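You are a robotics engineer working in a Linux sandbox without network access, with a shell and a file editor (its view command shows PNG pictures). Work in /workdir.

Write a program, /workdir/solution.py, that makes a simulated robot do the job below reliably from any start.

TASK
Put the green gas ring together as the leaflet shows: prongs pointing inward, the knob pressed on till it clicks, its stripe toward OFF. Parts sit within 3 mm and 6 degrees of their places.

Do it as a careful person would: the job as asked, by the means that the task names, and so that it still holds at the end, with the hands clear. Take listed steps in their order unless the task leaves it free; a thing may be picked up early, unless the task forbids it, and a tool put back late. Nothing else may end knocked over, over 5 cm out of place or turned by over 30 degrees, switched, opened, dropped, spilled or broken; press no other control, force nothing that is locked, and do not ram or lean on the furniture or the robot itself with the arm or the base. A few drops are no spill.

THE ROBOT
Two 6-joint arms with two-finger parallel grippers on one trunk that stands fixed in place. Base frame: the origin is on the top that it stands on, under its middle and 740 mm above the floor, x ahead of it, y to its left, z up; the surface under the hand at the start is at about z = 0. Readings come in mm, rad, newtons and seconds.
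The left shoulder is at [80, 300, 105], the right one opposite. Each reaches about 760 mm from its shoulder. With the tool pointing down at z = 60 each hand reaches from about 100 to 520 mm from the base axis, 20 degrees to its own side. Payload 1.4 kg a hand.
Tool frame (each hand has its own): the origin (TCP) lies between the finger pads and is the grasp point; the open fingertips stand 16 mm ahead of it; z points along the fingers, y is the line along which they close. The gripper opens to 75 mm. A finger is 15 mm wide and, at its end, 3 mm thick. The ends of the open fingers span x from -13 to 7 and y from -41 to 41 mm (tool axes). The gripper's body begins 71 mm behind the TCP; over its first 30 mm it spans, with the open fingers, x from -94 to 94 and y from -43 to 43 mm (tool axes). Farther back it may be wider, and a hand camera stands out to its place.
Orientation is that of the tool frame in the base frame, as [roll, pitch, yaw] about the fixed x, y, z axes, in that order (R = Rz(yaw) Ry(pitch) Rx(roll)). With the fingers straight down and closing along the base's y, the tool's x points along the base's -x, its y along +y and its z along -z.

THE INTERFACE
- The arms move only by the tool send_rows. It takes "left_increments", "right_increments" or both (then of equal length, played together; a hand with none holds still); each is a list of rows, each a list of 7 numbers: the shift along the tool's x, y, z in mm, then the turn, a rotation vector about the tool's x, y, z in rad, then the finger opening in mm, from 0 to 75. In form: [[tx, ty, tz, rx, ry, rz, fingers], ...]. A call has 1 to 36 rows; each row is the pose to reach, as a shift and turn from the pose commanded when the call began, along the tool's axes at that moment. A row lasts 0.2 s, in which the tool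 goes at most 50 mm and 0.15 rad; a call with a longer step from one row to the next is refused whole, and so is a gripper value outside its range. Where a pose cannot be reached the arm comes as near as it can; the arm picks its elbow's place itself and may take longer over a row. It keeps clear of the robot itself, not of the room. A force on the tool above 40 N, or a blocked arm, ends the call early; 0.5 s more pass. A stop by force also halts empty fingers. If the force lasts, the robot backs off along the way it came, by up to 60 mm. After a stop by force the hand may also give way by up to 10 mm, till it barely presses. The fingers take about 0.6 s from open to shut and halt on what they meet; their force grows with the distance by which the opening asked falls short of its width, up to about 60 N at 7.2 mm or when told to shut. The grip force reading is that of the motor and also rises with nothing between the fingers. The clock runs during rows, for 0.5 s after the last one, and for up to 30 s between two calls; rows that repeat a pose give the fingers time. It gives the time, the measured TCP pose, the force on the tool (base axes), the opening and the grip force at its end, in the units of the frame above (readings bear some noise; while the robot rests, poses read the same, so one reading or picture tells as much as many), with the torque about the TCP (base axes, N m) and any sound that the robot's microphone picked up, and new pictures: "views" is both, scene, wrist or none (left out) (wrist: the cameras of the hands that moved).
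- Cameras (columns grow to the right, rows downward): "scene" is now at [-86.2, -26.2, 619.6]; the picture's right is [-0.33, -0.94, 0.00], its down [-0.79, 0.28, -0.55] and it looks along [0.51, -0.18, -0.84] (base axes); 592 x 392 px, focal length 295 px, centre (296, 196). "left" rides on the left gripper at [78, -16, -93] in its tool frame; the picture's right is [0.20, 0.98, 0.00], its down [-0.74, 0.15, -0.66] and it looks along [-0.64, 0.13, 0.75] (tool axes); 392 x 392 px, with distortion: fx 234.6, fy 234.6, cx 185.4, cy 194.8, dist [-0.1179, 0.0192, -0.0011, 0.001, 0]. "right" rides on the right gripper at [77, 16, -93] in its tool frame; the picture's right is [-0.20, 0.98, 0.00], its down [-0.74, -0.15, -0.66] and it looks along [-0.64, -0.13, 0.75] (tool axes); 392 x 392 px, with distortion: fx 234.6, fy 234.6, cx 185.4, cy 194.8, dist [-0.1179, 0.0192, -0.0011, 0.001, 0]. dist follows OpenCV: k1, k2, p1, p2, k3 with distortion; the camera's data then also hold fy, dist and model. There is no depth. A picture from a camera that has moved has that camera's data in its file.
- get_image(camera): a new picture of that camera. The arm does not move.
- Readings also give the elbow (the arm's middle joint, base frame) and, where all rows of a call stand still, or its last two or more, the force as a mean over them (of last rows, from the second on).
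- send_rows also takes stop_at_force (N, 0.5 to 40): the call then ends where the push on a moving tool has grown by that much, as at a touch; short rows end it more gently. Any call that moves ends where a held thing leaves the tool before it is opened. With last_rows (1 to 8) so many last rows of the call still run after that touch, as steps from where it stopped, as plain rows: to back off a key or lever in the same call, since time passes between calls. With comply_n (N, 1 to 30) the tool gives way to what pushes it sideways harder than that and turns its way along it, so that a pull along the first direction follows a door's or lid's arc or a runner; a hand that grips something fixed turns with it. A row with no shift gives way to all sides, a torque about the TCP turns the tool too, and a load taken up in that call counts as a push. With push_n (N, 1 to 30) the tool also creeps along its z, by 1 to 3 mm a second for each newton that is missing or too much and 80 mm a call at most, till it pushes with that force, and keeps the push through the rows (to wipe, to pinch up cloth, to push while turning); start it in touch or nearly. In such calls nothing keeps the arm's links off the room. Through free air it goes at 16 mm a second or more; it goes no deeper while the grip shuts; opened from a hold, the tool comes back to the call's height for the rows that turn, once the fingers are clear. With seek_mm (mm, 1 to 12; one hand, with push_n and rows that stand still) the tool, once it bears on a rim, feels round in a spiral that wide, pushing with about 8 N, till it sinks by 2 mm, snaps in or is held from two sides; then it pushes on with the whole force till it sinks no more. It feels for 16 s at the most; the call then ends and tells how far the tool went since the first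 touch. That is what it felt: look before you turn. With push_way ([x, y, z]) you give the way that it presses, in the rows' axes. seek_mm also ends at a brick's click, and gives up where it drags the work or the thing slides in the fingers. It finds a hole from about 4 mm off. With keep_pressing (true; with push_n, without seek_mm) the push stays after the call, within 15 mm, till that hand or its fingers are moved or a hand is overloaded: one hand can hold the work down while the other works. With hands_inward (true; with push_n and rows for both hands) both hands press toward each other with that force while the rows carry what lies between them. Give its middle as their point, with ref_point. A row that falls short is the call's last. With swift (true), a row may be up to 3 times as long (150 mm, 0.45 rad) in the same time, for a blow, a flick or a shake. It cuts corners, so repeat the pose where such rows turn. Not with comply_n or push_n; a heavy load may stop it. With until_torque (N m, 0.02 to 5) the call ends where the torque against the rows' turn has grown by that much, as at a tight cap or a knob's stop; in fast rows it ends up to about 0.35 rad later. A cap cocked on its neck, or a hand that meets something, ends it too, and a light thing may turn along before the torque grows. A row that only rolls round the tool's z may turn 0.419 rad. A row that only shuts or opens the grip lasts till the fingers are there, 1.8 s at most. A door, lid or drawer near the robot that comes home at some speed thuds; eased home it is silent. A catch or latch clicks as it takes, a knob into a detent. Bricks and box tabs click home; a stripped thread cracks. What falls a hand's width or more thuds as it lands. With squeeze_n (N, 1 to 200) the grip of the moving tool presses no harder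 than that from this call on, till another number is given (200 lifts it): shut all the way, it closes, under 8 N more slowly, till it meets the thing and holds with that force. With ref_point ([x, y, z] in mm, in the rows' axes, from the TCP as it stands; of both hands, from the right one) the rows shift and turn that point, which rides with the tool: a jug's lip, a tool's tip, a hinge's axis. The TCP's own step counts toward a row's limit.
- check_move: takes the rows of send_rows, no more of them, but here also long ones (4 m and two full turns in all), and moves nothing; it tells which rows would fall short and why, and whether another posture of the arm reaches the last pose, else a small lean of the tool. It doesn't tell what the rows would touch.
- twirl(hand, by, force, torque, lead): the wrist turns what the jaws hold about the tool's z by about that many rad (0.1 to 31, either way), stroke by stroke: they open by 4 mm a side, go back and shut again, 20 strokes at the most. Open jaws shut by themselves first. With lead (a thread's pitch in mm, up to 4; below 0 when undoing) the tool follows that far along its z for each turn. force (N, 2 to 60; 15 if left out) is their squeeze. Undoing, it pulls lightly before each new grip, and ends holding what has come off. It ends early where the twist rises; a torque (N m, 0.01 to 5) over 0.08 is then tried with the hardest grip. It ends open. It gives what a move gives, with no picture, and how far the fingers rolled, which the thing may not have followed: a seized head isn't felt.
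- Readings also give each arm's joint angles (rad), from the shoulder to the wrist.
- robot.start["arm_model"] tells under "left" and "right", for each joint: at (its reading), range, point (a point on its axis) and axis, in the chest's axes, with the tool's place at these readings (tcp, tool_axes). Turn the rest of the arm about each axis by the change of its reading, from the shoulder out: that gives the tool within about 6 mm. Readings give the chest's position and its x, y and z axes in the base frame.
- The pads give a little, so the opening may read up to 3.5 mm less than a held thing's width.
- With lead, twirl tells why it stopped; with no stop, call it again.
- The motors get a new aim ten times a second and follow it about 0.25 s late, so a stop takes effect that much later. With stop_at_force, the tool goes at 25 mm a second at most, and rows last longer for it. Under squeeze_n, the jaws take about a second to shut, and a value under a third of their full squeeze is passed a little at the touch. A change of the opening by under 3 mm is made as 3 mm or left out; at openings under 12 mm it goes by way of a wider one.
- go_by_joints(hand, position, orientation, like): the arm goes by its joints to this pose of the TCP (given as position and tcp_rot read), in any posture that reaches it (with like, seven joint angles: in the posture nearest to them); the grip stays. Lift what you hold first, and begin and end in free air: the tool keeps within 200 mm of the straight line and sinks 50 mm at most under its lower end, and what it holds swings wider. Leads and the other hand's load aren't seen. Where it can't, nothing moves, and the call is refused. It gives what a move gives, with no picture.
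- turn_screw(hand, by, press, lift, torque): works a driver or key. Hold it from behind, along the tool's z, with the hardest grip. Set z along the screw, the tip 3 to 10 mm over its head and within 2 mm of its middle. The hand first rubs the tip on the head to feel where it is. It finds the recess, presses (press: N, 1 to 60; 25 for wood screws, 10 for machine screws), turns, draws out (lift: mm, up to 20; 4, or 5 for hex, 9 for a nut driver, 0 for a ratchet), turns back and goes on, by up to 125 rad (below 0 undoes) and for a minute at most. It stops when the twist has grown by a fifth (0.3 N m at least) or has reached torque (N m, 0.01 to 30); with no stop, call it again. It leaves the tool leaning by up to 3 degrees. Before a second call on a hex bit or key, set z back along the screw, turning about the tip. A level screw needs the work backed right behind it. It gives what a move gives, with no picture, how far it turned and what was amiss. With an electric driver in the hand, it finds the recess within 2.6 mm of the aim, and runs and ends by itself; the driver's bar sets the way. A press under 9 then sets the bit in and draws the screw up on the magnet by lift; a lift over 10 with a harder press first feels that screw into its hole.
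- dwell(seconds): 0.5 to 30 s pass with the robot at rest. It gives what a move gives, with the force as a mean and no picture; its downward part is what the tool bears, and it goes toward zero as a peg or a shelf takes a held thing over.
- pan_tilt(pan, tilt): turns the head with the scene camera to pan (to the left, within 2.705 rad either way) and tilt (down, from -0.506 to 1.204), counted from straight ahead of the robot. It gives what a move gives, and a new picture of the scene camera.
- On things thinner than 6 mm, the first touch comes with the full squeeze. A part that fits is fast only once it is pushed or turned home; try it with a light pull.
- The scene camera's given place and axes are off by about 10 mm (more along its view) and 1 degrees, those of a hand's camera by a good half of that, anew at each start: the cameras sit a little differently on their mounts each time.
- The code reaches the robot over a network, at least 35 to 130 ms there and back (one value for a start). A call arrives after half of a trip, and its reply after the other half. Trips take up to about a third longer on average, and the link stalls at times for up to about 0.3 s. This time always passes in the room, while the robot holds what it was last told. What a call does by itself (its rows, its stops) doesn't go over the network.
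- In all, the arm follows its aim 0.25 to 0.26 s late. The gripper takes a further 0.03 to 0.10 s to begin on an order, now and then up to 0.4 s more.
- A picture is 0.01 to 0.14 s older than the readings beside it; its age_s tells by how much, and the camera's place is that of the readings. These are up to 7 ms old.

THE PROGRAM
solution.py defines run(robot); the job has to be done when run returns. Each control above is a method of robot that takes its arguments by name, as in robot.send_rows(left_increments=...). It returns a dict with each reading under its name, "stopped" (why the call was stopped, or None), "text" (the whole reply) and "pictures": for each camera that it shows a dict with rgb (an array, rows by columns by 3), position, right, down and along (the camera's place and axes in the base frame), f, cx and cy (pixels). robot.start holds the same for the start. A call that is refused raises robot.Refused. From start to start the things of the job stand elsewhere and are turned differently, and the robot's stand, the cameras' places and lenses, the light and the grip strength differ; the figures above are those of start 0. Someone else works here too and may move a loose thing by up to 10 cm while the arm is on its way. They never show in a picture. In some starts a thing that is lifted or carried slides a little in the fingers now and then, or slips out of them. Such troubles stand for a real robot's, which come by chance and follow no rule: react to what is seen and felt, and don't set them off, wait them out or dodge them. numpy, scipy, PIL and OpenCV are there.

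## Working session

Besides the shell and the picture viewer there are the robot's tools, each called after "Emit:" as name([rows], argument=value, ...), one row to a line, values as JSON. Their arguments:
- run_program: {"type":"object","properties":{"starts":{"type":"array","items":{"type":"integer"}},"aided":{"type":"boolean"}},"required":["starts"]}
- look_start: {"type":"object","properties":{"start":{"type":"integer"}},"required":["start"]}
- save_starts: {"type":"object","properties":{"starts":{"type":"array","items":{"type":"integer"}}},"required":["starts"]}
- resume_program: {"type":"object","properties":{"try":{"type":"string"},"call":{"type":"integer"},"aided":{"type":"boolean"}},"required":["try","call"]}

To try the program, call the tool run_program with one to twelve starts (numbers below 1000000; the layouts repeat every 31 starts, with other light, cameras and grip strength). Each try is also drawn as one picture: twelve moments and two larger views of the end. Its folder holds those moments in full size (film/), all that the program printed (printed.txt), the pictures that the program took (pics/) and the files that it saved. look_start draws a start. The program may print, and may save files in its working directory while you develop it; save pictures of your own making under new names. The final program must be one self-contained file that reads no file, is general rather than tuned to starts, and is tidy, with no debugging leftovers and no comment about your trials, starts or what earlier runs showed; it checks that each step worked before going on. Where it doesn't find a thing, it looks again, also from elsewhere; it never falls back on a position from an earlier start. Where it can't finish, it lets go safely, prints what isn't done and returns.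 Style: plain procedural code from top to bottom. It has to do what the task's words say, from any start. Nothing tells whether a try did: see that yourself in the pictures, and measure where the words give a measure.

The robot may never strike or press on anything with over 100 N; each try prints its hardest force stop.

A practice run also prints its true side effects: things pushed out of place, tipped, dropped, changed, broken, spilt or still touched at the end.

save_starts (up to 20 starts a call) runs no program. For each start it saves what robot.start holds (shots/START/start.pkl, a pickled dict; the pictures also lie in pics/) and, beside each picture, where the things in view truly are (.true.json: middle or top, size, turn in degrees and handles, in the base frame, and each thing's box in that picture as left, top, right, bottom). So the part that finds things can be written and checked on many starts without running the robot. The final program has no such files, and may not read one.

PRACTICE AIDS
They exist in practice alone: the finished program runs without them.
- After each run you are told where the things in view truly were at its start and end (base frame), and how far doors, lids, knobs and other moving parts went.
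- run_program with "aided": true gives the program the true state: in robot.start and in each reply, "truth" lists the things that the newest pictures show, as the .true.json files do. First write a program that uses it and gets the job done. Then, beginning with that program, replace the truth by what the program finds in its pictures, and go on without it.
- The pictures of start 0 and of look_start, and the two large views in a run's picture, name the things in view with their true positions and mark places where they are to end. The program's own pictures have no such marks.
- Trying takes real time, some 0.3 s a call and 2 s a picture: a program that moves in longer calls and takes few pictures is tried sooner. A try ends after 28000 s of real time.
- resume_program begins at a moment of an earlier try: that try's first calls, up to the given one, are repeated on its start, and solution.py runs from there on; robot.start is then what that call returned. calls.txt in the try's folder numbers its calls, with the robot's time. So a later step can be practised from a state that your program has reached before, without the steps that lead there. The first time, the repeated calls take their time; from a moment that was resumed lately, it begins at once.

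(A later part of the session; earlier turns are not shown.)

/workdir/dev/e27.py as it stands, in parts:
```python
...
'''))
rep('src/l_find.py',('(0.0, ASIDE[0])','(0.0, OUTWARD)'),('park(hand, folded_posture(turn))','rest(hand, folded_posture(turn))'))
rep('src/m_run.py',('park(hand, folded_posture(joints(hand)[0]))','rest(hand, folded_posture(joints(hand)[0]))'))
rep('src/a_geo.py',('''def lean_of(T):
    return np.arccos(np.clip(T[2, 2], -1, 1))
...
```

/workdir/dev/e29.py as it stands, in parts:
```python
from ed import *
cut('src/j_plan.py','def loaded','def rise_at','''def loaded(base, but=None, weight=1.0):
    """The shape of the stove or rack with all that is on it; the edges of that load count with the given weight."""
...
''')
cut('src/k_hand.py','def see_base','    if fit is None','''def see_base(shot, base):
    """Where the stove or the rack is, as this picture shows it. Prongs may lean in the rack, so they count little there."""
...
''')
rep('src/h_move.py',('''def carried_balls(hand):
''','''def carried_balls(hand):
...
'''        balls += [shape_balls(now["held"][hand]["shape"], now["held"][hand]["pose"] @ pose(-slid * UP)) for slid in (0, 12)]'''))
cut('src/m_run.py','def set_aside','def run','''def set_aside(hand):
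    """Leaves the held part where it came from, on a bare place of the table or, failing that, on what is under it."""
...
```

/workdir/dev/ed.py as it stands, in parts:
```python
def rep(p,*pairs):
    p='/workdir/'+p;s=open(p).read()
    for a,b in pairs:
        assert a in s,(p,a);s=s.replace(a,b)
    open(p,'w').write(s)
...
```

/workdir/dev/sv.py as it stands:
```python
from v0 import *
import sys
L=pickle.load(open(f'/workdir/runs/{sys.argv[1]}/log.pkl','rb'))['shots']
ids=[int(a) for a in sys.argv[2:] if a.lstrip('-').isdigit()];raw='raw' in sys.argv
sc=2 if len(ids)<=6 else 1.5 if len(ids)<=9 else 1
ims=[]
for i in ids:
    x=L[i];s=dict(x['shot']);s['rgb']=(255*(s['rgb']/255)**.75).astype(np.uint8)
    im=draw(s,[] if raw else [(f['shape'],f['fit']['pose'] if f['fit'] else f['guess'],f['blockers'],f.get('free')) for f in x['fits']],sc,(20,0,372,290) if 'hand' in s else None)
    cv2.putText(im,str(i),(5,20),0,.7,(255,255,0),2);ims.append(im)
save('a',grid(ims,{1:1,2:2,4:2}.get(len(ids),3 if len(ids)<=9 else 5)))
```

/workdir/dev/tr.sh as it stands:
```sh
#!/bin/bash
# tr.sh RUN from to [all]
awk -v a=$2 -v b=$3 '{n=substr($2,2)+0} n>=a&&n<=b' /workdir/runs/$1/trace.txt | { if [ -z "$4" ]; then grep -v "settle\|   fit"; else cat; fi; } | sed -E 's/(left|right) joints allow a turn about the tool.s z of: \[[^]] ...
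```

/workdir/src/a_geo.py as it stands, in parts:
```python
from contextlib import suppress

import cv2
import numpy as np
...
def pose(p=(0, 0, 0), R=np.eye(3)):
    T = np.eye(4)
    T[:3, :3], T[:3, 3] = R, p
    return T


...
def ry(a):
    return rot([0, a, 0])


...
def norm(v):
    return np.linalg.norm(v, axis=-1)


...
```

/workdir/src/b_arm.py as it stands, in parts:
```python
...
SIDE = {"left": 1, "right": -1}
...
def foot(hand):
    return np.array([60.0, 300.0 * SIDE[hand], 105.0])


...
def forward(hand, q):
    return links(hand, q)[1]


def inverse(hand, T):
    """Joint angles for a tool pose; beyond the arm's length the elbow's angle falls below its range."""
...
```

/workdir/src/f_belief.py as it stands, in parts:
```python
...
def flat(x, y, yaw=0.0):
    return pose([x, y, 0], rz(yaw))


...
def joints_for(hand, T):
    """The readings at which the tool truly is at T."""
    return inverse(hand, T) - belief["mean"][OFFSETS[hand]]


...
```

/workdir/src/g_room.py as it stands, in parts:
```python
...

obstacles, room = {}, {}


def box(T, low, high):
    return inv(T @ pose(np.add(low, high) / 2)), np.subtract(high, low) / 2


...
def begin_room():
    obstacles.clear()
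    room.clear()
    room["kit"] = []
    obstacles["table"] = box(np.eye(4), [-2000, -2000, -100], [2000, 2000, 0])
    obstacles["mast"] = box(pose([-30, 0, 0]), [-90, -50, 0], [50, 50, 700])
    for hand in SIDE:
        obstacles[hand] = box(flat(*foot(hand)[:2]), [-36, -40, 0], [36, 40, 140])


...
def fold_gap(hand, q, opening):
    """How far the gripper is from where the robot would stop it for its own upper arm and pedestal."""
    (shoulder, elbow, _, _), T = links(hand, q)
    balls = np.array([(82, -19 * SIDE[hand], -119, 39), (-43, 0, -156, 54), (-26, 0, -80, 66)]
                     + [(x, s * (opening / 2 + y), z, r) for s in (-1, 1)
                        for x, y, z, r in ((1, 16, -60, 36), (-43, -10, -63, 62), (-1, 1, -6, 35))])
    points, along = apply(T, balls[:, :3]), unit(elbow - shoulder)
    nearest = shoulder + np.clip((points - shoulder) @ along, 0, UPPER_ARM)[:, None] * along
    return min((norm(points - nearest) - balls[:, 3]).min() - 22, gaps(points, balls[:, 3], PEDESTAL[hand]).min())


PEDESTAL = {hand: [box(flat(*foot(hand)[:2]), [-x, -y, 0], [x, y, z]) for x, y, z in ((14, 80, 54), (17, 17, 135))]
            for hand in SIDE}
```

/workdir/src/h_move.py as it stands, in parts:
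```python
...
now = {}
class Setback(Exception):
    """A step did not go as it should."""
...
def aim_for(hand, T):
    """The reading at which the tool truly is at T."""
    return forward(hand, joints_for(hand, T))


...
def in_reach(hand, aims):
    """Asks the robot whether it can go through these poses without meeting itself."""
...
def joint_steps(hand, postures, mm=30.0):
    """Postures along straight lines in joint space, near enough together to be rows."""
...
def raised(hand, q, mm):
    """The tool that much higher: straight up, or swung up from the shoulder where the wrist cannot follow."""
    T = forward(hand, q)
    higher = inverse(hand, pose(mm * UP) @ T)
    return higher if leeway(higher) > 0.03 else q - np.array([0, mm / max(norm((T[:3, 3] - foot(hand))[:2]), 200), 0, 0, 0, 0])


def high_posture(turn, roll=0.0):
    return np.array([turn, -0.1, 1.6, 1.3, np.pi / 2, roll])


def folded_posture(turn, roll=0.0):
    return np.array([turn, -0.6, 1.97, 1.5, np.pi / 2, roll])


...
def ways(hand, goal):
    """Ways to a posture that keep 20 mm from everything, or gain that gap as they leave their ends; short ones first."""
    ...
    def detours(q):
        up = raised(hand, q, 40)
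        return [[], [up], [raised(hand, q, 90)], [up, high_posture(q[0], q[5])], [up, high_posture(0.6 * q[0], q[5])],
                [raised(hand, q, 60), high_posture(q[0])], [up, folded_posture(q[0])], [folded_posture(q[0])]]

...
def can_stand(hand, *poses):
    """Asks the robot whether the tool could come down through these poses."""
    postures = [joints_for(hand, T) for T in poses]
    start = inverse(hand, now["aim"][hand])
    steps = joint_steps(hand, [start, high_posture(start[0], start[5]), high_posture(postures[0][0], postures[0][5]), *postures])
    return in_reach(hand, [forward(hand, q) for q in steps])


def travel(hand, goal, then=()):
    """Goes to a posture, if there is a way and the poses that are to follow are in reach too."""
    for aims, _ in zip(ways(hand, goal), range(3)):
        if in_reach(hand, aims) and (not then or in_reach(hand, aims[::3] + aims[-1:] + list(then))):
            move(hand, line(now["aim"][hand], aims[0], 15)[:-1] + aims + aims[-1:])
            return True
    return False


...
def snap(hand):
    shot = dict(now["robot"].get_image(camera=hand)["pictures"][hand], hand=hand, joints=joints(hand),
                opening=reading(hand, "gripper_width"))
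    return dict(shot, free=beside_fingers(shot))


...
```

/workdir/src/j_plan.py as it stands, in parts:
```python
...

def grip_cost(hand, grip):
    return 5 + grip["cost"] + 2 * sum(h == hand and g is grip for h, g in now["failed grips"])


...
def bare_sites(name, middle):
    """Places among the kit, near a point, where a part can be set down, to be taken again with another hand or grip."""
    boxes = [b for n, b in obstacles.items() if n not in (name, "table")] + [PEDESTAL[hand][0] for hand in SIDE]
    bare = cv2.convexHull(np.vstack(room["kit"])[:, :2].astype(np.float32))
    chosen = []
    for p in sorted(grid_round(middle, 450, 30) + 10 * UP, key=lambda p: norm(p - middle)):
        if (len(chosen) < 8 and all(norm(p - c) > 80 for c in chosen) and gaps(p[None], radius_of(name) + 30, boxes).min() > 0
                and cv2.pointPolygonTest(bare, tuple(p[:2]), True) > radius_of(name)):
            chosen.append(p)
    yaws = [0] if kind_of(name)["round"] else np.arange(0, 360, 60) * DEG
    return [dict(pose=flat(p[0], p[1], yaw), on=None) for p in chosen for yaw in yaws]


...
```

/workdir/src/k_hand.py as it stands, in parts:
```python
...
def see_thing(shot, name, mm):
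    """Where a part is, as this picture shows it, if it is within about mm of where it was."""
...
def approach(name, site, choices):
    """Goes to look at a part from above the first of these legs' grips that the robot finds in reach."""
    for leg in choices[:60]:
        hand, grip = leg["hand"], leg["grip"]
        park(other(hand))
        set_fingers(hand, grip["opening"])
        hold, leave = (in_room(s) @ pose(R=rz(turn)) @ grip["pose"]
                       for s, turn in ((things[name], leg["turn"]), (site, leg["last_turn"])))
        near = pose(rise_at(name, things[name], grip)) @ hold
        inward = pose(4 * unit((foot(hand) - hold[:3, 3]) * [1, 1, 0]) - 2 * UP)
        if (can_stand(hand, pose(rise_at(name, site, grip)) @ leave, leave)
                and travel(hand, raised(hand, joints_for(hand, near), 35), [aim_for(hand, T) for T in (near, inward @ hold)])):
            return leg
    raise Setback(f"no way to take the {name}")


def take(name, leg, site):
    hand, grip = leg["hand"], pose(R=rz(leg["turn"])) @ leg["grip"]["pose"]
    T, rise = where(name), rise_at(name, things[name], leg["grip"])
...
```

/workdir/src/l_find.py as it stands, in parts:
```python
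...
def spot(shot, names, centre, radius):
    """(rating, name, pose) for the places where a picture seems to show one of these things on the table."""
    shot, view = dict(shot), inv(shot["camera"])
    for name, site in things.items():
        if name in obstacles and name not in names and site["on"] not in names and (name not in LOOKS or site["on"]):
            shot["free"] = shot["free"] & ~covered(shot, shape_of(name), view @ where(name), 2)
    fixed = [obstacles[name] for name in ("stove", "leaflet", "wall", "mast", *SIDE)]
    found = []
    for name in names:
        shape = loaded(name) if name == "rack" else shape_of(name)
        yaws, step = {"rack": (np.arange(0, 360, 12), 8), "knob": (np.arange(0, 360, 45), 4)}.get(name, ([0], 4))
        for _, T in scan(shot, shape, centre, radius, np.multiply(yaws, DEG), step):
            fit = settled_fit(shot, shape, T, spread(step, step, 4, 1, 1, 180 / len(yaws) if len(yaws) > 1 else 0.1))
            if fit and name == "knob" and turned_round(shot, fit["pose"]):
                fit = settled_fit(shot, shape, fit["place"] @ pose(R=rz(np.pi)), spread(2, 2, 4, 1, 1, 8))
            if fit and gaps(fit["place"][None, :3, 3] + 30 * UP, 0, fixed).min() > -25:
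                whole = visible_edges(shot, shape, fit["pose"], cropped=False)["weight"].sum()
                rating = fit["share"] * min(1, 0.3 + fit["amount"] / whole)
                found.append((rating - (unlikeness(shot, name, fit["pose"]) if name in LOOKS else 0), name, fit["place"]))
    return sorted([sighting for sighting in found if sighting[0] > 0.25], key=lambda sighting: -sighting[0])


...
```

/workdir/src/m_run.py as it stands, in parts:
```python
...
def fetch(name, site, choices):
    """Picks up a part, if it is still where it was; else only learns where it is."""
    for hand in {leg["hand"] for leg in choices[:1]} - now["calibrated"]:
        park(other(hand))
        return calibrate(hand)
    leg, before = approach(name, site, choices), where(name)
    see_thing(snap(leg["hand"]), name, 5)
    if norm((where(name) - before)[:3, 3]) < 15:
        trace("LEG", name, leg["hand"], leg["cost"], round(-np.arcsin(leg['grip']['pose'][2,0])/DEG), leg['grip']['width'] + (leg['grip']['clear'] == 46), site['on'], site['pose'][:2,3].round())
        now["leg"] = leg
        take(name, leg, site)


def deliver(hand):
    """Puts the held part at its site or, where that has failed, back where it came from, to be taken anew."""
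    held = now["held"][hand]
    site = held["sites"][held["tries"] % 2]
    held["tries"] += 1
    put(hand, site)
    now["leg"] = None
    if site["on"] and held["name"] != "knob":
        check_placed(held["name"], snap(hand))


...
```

```bash
cd /workdir/dev; python3 - <<'E'
from ed import *
rep('src/g_room.py',
('''    obstacles["mast"] = box(pose([-30, 0, 0]), [-90, -50, 0], [50, 50, 700])
''','''    obstacles["mast"] = box(MAST, [-100, -45, 60], [15, 45, 700])
    obstacles["mast's foot"] = box(np.eye(4), [-120, -50, 0], [20, 50, 110])
'''),
('''obstacles, room = {}, {}
''','''MAST = pose([38, 0, 0], ry(-0.38))

obstacles, room = {}, {}
'''),
('''for its own upper arm and pedestal."""''','''for its upper arm, the pedestals and the mast."""'''),
("balls[:, 3], PEDESTAL[hand]).min())","balls[:, 3], BODY).min())"),
('''PEDESTAL = {hand: [box(flat(*foot(hand)[:2]), [-x, -y, 0], [x, y, z]) for x, y, z in ((14, 80, 54), (17, 17, 135))]
            for hand in SIDE}
''','''BODY = [box(flat(*foot(hand)[:2]), [-x, -y, 0], [x, y, z]) for x, y, z in ((14, 80, 54), (17, 17, 135)) for hand in SIDE]
BODY += [box(np.eye(4), [-20, -20, 0], [20, 20, 63]), box(MAST, [0, -4, 0], [0, 4, 700])]


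'''))
rep('src/j_plan.py',(" + [PEDESTAL[hand][0] for hand in SIDE]"," + BODY"),
('''def grip_cost(hand, grip):
    return 5 + grip["cost"] + 2 * sum(h == hand and g is grip for h, g in now["failed grips"])''',
'''def grip_cost(hand, grip):
    """A grip that has failed costs more, and so, a little, do all others of that hand."""
    return 5 + grip["cost"] + sum(2 if g is grip else 0.3 for h, g in now["failed grips"] if h == hand)'''))
rep('src/l_find.py',('"wall", "mast", *SIDE)','"wall", "mast\'s foot", *SIDE)'))
rep('src/h_move.py',
('''    postures = [joints_for(hand, T) for T in poses]
    start = inverse(hand, now["aim"][hand])
    steps = joint_steps(hand, [start, high_posture(start[0], start[5]), high_posture(postures[0][0], postures[0][5]), *postures])
    return in_reach(hand, [forward(hand, q) for q in steps])
''','''    aims = [aim_for(hand, T) for T in poses]
    return any(in_reach(hand, way + aims) for way in islice(ways(hand, raised(hand, joints_for(hand, poses[0]), 25)), 2))
'''),
('''    for aims, _ in zip(ways(hand, goal), range(3)):''','''    for aims in islice(ways(hand, goal), 3):'''),
('''[up, folded_posture(q[0])], [folded_posture(q[0])]]''','''[up, folded_posture(q[0])], [folded_posture(q[0])],
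                [up, raised(hand, q, 90) * [0.7, 1, 1, 1, 1, 1]]]'''))
rep('src/a_geo.py',("from contextlib import suppress\n","from contextlib import suppress\nfrom itertools import islice\n"))
rep('src/k_hand.py',
('''    """Goes to look at a part from above the first of these legs' grips that the robot finds in reach."""
    for leg in choices[:60]:''','''    """Goes to look at a part from above the first of these legs' grips that the robot finds in reach; or gives None."""
    for leg in choices[:8]:'''),
('''            return leg
    raise Setback(f"no way to take the {name}")
''','''            return leg
        now["failed grips"].append((hand, grip))
    if len(now["failed grips"]) > 40:
        raise Setback(f"no way to take the {name}")
    return None
'''))
rep('src/m_run.py',
('''    see_thing(snap(leg["hand"]), name, 5)
    if norm(''','''    if leg is None:
        return
    see_thing(snap(leg["hand"]), name, 5)
    if norm('''),
('''    now["leg"] = None
''','''    now["leg"] = None
    if site is held["sites"][0]:
        now["failed grips"].clear()
'''))
E
cd ..; dev/tr.sh 028_start103 100 125 | cut -c1-150
```

```text
708 #101 grip prong 3 [ 1.51  0.02  1.07  0.08 -0.37 -0.18]
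713 #102    true [20.3 -3.3  9.3] [-2.6  2.   0.3] 0 -137.00 5.40
713 #102    prong -1.53 -0.38 0.35 True
717 #103    true [22.4 -1.7  7.1] [-1.3  1.9  0.5] 2 -51.00 5.40
717 #103    prong -1.73 -0.38 0.42 True
717 #103 align prong 3 [ 4.08  2.89 70.99 -0.05 -0.77 -0.47]
722 #104    true [23.7 -0.2  7. ] [-1.1  3.6  0.1] 2 -50.00 5.40
722 #104    prong -1.80 -0.33 0.41 True
722 #104 align prong 3 [ 1.8   0.03 28.46 -0.37 -0.78  0.11]
727 #105    true [23.3 -0.5  7.9] [-0.9  2.9 -0.8] 2 -50.00 5.40
727 #105    prong -1.83 -0.32 0.43 True
727 #105 align prong 3 [-0.53  0.11 17.66  0.61 -0.19  0.05]
732 #105 sink prong 3 [-0.54 -1.04 11.22 -0.01  0.28  0.18]
736 #105 sink prong 3 [-0.71 -0.91 10.3  -0.03  1.15  0.21]
736 #105 after prong 3 [-0.71 -0.91 10.3  -0.03  1.15  0.21]
750 #105 press [3.8, -3.2, 4.6]
751 #105 FELT -3.73 -1.83
752 #106    true [23.1  1.   7.6] [ 0.4  3.8 -2.6] 2 -50.00 5.40
752 #106    prong 1.34 -0.19 0.59 True
752 #106 align prong 3 [-4.7   3.12 18.89 -0.41 -0.01  0.02]
756 #107    true [22.9  0.   7.3] [-0.2  3.  -0.7] 2 -50.00 5.40
756 #107    prong 1.45 0.04 0.40 True
756 #107 align prong 3 [ 0.34  1.52 29.12  0.02 -0.66  0.05]
761 #108    true [23.3 -0.4  7.8] [-0.6  2.8 -1.2] 2 -51.00 5.40
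761 #108    prong 1.31 -0.04 0.48 True
761 #108 align prong 3 [ 0.17 -0.25 18.34  0.43  0.17 -0.28]
766 #108 sink prong 3 [-0.31 -0.29 11.77  0.05  0.34  0.23]
771 #108 sink prong 3 [-0.07 -0.41 10.94 -0.04  1.16  0.28]
771 #108 after prong 3 [-0.07 -0.41 10.94 -0.04  1.16  0.28]
777 #109    true [22.7  0.2  6.8] [ 0.1  3.  -0.2] 1 -50.00 5.40
777 #109    prong 1.20 -0.15 0.60 True
777 #109 align prong 3 [-0.33 -1.14 32.33 -0.5   0.47  0.48]
781 #110    true [23.5  0.   7.6] [-0.5  3.4 -1.2] 2 -51.00 5.40
781 #110    prong 1.22 -0.17 0.61 True
781 #110 align prong 3 [ 0.19  0.61 20.89 -0.09  0.05 -0.23]
786 #110 sink prong 3 [-1.59 -0.49 12.67  0.03  0.8   0.15]
791 #110 sink prong 3 [-1.75 -0.32 11.5   0.01  1.22  0.45]
791 #110 after prong 3 [-1.75 -0.32 11.5   0.01  1.22  0.45]
797 #111    true [22.7  1.1  7.1] [ 0.8  3.6 -0.6] 2 -50.00 5.40
797 #111    prong 1.29 0.32 0.32 True
797 #111 align prong 3 [ 1.37 -1.97 30.51 -0.07 -0.25  0.29]
802 #112    true [22.9  0.4  7.4] [ 0.4  2.9 -0.9] 2 -50.00 5.40
802 #112    prong 1.20 0.05 0.49 True
802 #112 align prong 3 [ 0.4  -0.9  18.17  0.51  0.2   0.02]
806 #112 sink prong 3 [-2.04 -0.83 13.81 -0.14  0.97  0.16]
806 #112 after prong 3 [-2.04 -0.83 13.81 -0.14  0.97  0.16]
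820 #112 press [3.6, -2.8, 5.2]
820 #112 FELT 0.21 1.20
822 #113    true [23.   0.7  7.4] [ 0.1  3.5 -2.1] 2 -50.00 5.40
822 #113    prong 1.01 -0.12 0.64 True
822 #113 align prong 3 [-5.05  4.46 18.44 -0.41 -0.1   0.06]
826 #114    true [22.8 -1.   7.9] [-0.8  2.  -1.3] 2 -51.00 5.40
826 #114    prong 1.00 -0.05 0.59 True
826 #114 align prong 3 [-0.51  1.29 29.91  0.07 -0.31  0.1 ]
838 #115    true [22.9  0.5  8. ] [ 0.4  2.9 -1.5] 2 -50.00 5.40
838 #115    prong 1.00 -0.10 0.57 True
838 #115 align prong 3 [ 0.37 -0.57 19.16 -0.03 -0.05  0.12]
843 #115 sink prong 3 [-1.5  -0.92 14.57 -0.07  0.66  0.15]
843 #115 after prong 3 [-1.5  -0.92 14.57 -0.07  0.66  0.15]
849 #116    true [22.6  0.2  7.9] [ 0.2  2.5 -1.3] 2 -51.00 5.40
849 #116    prong 0.99 -0.07 0.54 True
849 #116 align prong 3 [-1.32  0.77 33.98  0.04  0.09  0.14]
854 #117    true [22.9  0.1  7.9] [-0.   2.8 -1.4] 2 -51.00 5.40
854 #117    prong 0.99 -0.04 0.53 True
854 #117 align prong 3 [-0.43  0.69 19.15  0.02 -0.19 -0.08]
858 #117 sink prong 3 [-0.04  1.25 13.1   0.13  0.37  0.07]
858 #117 after prong 3 [-0.04  1.25 13.1   0.13  0.37  0.07]
864 #117 SETBACK the prong 3 does not go into its place
871 #118    true [21.3 -2.3  9.7] [-0.2  0.4 -2.7] 3 -140.00 5.40
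871 #118    prong 1.23 -0.33 0.71 True
871 #118 align prong 3 [ 3.76 -2.27 66.74 -4.45  0.45  0.98]
876 #119    true [21.6 -2.2  9. ] [ 0.2  0.9 -1.8] 1 -141.00 5.40
876 #119    prong 1.51 -0.35 0.57 True
876 #119 align prong 3 [-0.8   0.22 33.16 -0.51  0.54 -0.19]
880 #120    true [20.7 -2.5 10. ] [-0.7  0.5 -2.2] 2 -140.00 5.40
880 #120    prong 1.55 -0.36 0.59 True
880 #120 align prong 3 [-0.32 -0.65 19.55  0.17 -0.1   0.5 ]
885 #120 sink prong 3 [-0.67 -0.83 13.54 -0.61  0.16 -0.05]
885 #120 after prong 3 [-0.67 -0.83 13.54 -0.61  0.16 -0.05]
898 #120 press [1.4, -3.0, 3.9]
899 #120 FELT 2.36 1.55
900 #121    true [20.8 -2.2  9.7] [-0.5  0.5 -1.3] 2 -141.00 5.40
900 #121    prong -0.44 -0.68 1.15 True
900 #121 align prong 3 [-7.15  4.97 19.79  0.18  0.82 -0.09]
904 #122    true [20.5 -2.   9.7] [-0.6  0.1 -1.3] 2 -141.00 5.40
904 #122    prong -0.40 -0.35 0.59 True
904 #122 align prong 3 [-0.63 -0.38 30.51 -0.37 -0.51 -0.32]
909 #123    true [21.2 -1.9  9.7] [-0.   0.4 -1.6] 2 -141.00 5.40
909 #123    prong -0.45 -0.37 0.52 True
909 #123 align prong 3 [ 0.33 -0.51 20.05  0.38 -0.29  0.32]
914 #123 sink prong 3 [ 0.08 -0.8  13.33 -0.45  0.09  0.13]
914 #123 after prong 3 [ 0.08 -0.8  13.33 -0.45  0.09  0.13]
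920 #124    true [21.8 -2.3  9.9] [ 0.1  1.1 -2. ] 2 -141.00 5.40
920 #124    prong -0.38 0.30 0.02 True
920 #124 align prong 3 [ 1.38 -0.22 31.3  -0.24 -0.45 -0.07]
924 #125    true [21.6 -2.4  9.6] [-0.2  0.9 -1.8] 2 -141.00 5.40
924 #125    prong -0.45 -0.12 0.32 True
924 #125 align prong 3 [-0.78 -0.44 19.02  0.31  0.01  0.18]
929 #125 sink prong 3 [-1.44 -0.78 13.08 -0.43  0.55  0.32]
929 #125 after prong 3 [-1.44 -0.78 13.08 -0.43  0.55  0.32]
```

```bash
cd /workdir/dev; export OMP_NUM_THREADS=1 OPENBLAS_NUM_THREADS=1; python3 sv.py 028_start103 101 102 105 123; cd ..;  dev/tr.sh 028_start103 99 110 all | grep "fit" | cut -c1-150
```

```text
694 #99    fit 14925 0.49 0.48 496 [-0.36 -1.35  0.21 -0.1  -0.13  0.13]
694 #99    fit 14925 0.49 0.49 497 [ 0.12  0.09  0.11  0.02 -0.09  0.08]
703 #100    fit 14925 0.41 0.40 625 [-0.46 -0.8   1.11 -0.2  -0.15  0.27]
703 #100    fit 14925 0.41 0.41 625 [ 0.15  0.08  0.23 -0.02 -0.11  0.12]
708 #101    fit 14925 0.37 0.35 730 [-0.08 -1.29 -1.4  -0.4   0.26  0.18]
708 #101    fit 14925 0.37 0.37 731 [-0.15 -0.18 -0.12 -0.08  0.05  0.03]
713 #102    fit 14574 0.44 0.43 504 [ 0.89  0.19  0.05  0.22 -0.08  0.16]
713 #102    fit 14574 0.44 0.44 503 [ 0.    0.1  -0.02  0.08 -0.01  0.01]
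713 #102    fit 351 0.48 0.45 48 [ 0.01 -0.25  0.01 -1.81 -0.    2.7 ]
717 #103    fit 14574 0.48 0.47 496 [ 0.39  0.14 -0.45 -0.31 -0.1   0.05]
717 #103    fit 14574 0.49 0.48 494 [ 0.11 -0.17 -0.18 -0.13 -0.01 -0.04]
717 #103    fit 351 0.61 0.61 47 [ 0.   -0.35  0.   -0.14  0.    0.34]
722 #104    fit 14574 0.42 0.40 566 [ 0.18 -1.11 -0.57 -0.61  0.22 -0.01]
722 #104    fit 14574 0.43 0.43 565 [-0.06 -0.16  0.   -0.12  0.08 -0.02]
722 #104    fit 351 0.53 0.53 46 [ 0.   -0.02  0.   -0.    0.    0.04]
727 #105    fit 14574 0.38 0.38 548 [-0.17 -0.81  0.28 -0.25 -0.14  0.22]
727 #105    fit 14574 0.38 0.38 548 [ 0.11 -0.08 -0.08 -0.02 -0.05  0.03]
727 #105    fit 351 0.42 0.42 46 [ 0.    0.   -0.   -0.    0.    0.01]
752 #106    fit 14574 0.41 0.39 511 [-0.39 -1.69 -0.66 -0.62  0.33  0.  ]
752 #106    fit 14574 0.42 0.41 511 [-0.07 -0.16 -0.04 -0.12  0.08 -0.04]
752 #106    fit 351 0.44 0.44 42 [ 0.    0.1   0.    0.02 -0.   -0.08]
756 #107    fit 14574 0.42 0.40 546 [ 0.25 -0.51 -0.53 -0.58  0.21 -0.05]
756 #107    fit 14574 0.44 0.44 545 [-0.06 -0.18 -0.04 -0.14  0.08 -0.03]
756 #107    fit 351 0.47 0.47 44 [ 0.   -0.06  0.   -0.02  0.    0.04]
761 #108    fit 14574 0.40 0.40 556 [-0.25 -0.54  0.34 -0.14 -0.09  0.26]
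761 #108    fit 14574 0.41 0.40 556 [ 0.09 -0.07 -0.08 -0.01 -0.04  0.08]
761 #108    fit 351 0.43 0.43 46 [ 0.    0.12  0.    0.06  0.   -0.04]
777 #109    fit 14574 0.45 0.43 549 [-0.46 -1.04 -0.58 -0.54  0.24 -0.15]
777 #109    fit 14574 0.46 0.46 547 [-0.06 -0.14 -0.   -0.13  0.07 -0.05]
777 #109    fit 351 0.50 0.50 46 [ 0.   -0.06 -0.   -0.    0.    0.02]
781 #110    fit 14574 0.41 0.39 554 [ 0.03 -0.85 -0.44 -0.55  0.22  0.04]
781 #110    fit 14574 0.42 0.42 554 [-0.07 -0.12  0.01 -0.1   0.08 -0.01]
781 #110    fit 351 0.47 0.47 44 [-0.    0.04  0.    0.01  0.    0.01]
```

View /workdir/v/a.png

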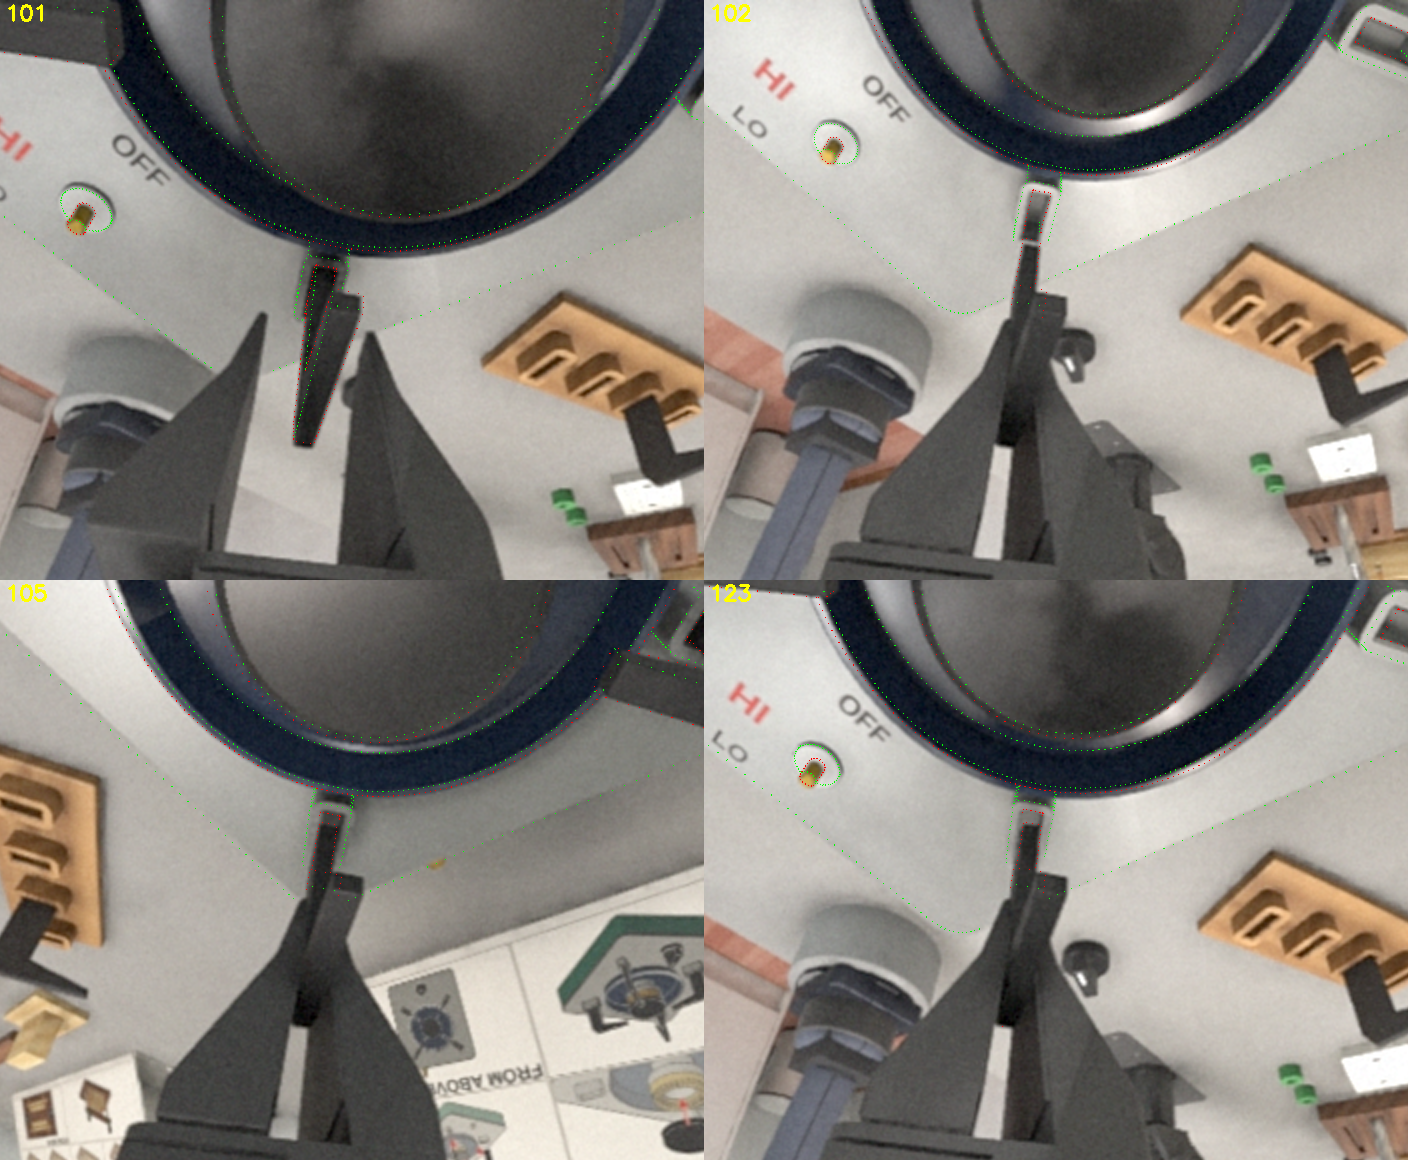

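```bash
cd /workdir; wc -l src/*.py; ls dev | head -80; cat dev/build.py; cat dev/hook.py; cat dev/t5.py
```

```text
   89 src/a_geo.py
   56 src/b_arm.py
   68 src/c_mesh.py
   89 src/d_shapes.py
  237 src/e_fit.py
  103 src/f_belief.py
   96 src/g_room.py
  236 src/h_move.py
  203 src/j_plan.py
  100 src/k_a_prong.py
  349 src/k_hand.py
  290 src/l_find.py
  160 src/m_run.py
 2076 total
build.py
cal1.py
cal2.py
data.py
de1.py
de2.py
de3.py
de4.py
de5.py
de6.py
e1.py
e2.py
e26.py
e27.py
e28.py
e29.py
e3.py
e4.py
e5.py
e6.py
ed.py
fi0.py
fi1.py
h1.py
h2.py
h2_0.pkl
h2_1.pkl
h3.py
h4.py
h5.py
h6.py
h7.py
held.pkl
hook.py
k1.py
k2.py
k3.py
k4.py
k5.py
k6.py
kn.pkl
kn1.py
kn2.py
kn3.py
kn4.py
lay.py
lint.py
m2.py
mkh.py
mont.py
o0.txt
o1.txt
pa1.pkl
pa1.py
pa2.py
pl0.pkl
pl1.pkl
pr1.py
pv.py
q1.py
q10.py
q11.py
q12.py
q13.py
q14.py
q15.py
q16.py
q17.py
q18.py
q19.py
q2.py
q20.py
q21.py
q22.py
q23.py
q24.py
q25.py
q26.py
q27.py
q3.py
import sys,glob
s=''.join(open(f).read() for f in sorted(glob.glob('/workdir/src/*.py')))
for f in sys.argv[1:]: s+='\n\n'+open('/workdir/dev/'+f).read()
s=s.rstrip('\n')+'\n'
compile(s,'solution.py','exec');open('/workdir/solution.py','w').write(s);print(len(s.splitlines()),'lines')
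import pickle,time,copy
np.set_printoptions(precision=2, suppress=True, linewidth=200)
SHAPES={};LOG=[];SHOTS=[];TXT=open('trace.txt','w')
def trace(*a):
    def f(x):
        if isinstance(x,np.ndarray) and x.shape==(6,):return str(x/[1,1,1,DEG,DEG,DEG])
        if isinstance(x,list) and x and isinstance(x[0],str):return ' | '.join(l for l in x if not l.startswith(('left_','right_','chest','head pan','time_s','truth')) and 'picture' not in l)[:400]
        if isinstance(x,(float,np.floating)):return '%.2f'%x
        return str(x)
    if a[0]=='SETBACK':LOG.append(copy.deepcopy(dict(why=str(a[1]),things=things,obstacles=obstacles,belief=belief,room=room,now={k:v for k,v in now.items() if k!='robot'})))
    print('%.0f #%d'%(now['reading']['time_s'],len(SHOTS)-1),*map(f,a),file=TXT,flush=True)
_snap=snap
def snap(hand):
    s=_snap(hand);s['n']=len(SHOTS);h=now['held'].get(hand)
    SHOTS.append(dict(shot={k:v for k,v in s.items()},fits=[],truth=TRUTH[0],tool=tool(hand),held=h and dict(name=h['name'],pose=h['pose']),t=now['reading']['time_s']))
    if h and TRUTH[0]:
        c=apply(tool(hand)@h['pose'],sum(bounds(h['shape']))/2)
        ts=[t for t in TRUTH[0] if h['name'].split()[0] in t['name'].replace('gas ring','')]
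        if ts:
            t=min(ts,key=lambda t:norm(c-t['centre']));trace('   true',apply(inv(tool(hand)),t['centre']).round(1),(t['centre']-c).round(1),t.get('tilt'),t.get('yaw'),reading(hand,'gripper_width'))
    return s
TRUTH=[None];T0=time.time();CAP=2300;MAXSET=7
class Abort(Exception):pass
class Spy:
    def __init__(s,r):s.r=r;s.Refused=r.Refused;s.start=r.start;TRUTH[0]=r.start.get('truth')
    def __getattr__(s,k):
        def f(**kw):
            if time.time()-T0>CAP or now.get('setbacks',0)>=MAXSET:raise Abort()
            x=getattr(s.r,k)(**kw)
            if x.get('truth'):TRUTH[0]=x['truth']
            if 'reading' in now and any(w in x['text'] for w in ('sound','heard','click','thud')):trace('SOUND',k,x['text'].split('\n'),[q for q in x if not q.startswith(('left','right'))])
            return x
        return f
_locate=locate
def locate(shot,shape,guess,cov,blockers=(),**k):
    f=_locate(shot,shape,guess,cov,blockers,**k)
    if 'camera' in shot and 'tries' in k:return f
    if 'n' in shot:SHOTS[shot['n']]['fits'].append(dict(shape=SHAPES.setdefault((len(shape['edges']),float(shape['edges'][:,:3].sum())),shape),free=np.packbits(shot['free']),guess=guess,cov=cov,blockers=[b.astype(np.float32) for b in blockers],fit=f,C=camera_of(shot) if 'hand' in shot else None))
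    trace('   fit',len(shape['edges']),*(('None',) if f is None else (f['share'],f['merit'],int(f['amount']),twist_to(guess,f['pose']))))
    return f
def dump(): pickle.dump(dict(log=LOG,shots=SHOTS),open('log.pkl','wb'))
_take_aim=take_aim
def take_aim(hand):
    r=now['reading']
    if r.get('stopped') or 'out of reach' in r['text']:trace('STOP',r.get('stopped'),r['text'].split('\n'))
    _take_aim(hand)
_in_reach=in_reach
def in_reach(hand,aims):
    ok=_in_reach(hand,aims)
    if not ok:trace('  no reach',hand,inverse(hand,aims[-1]).round(2).tolist(),len(aims),now['why'][:200])
    return ok
_run=run
_survey=survey
def survey():
    S=_survey()
    for s in S[:6]:s['n']=len(SHOTS);SHOTS.append(dict(shot=dict(s),fits=[],t=now['reading']['time_s']))
    return S
_find=find
def find(name):
    trace('FIND',name);_find(name);trace('FOUND',name,where(name)[:2,3].round(),round(yaw_of(where(name))/DEG))
_find_stove=find_stove
def find_stove():
    trace('FIND stove');_find_stove();trace('FOUND stove',' '.join('%s %.0f,%.0f'%(n[:2],*where(n)[:2,3]) for n in things if not things[n]['on']))
def run(robot):
    global T0
    T0=time.time()
    try:_run(Spy(robot))
    except Abort:print('aborted',round(time.time()-T0))
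    finally:
        trace('real',round(time.time()-T0),'cpu',round(time.process_time()))
        LOG.append(copy.deepcopy(dict(why='end',things=things,obstacles=obstacles,belief=belief,room=room,now={k:v for k,v in now.items() if k!='robot'})));dump()
```

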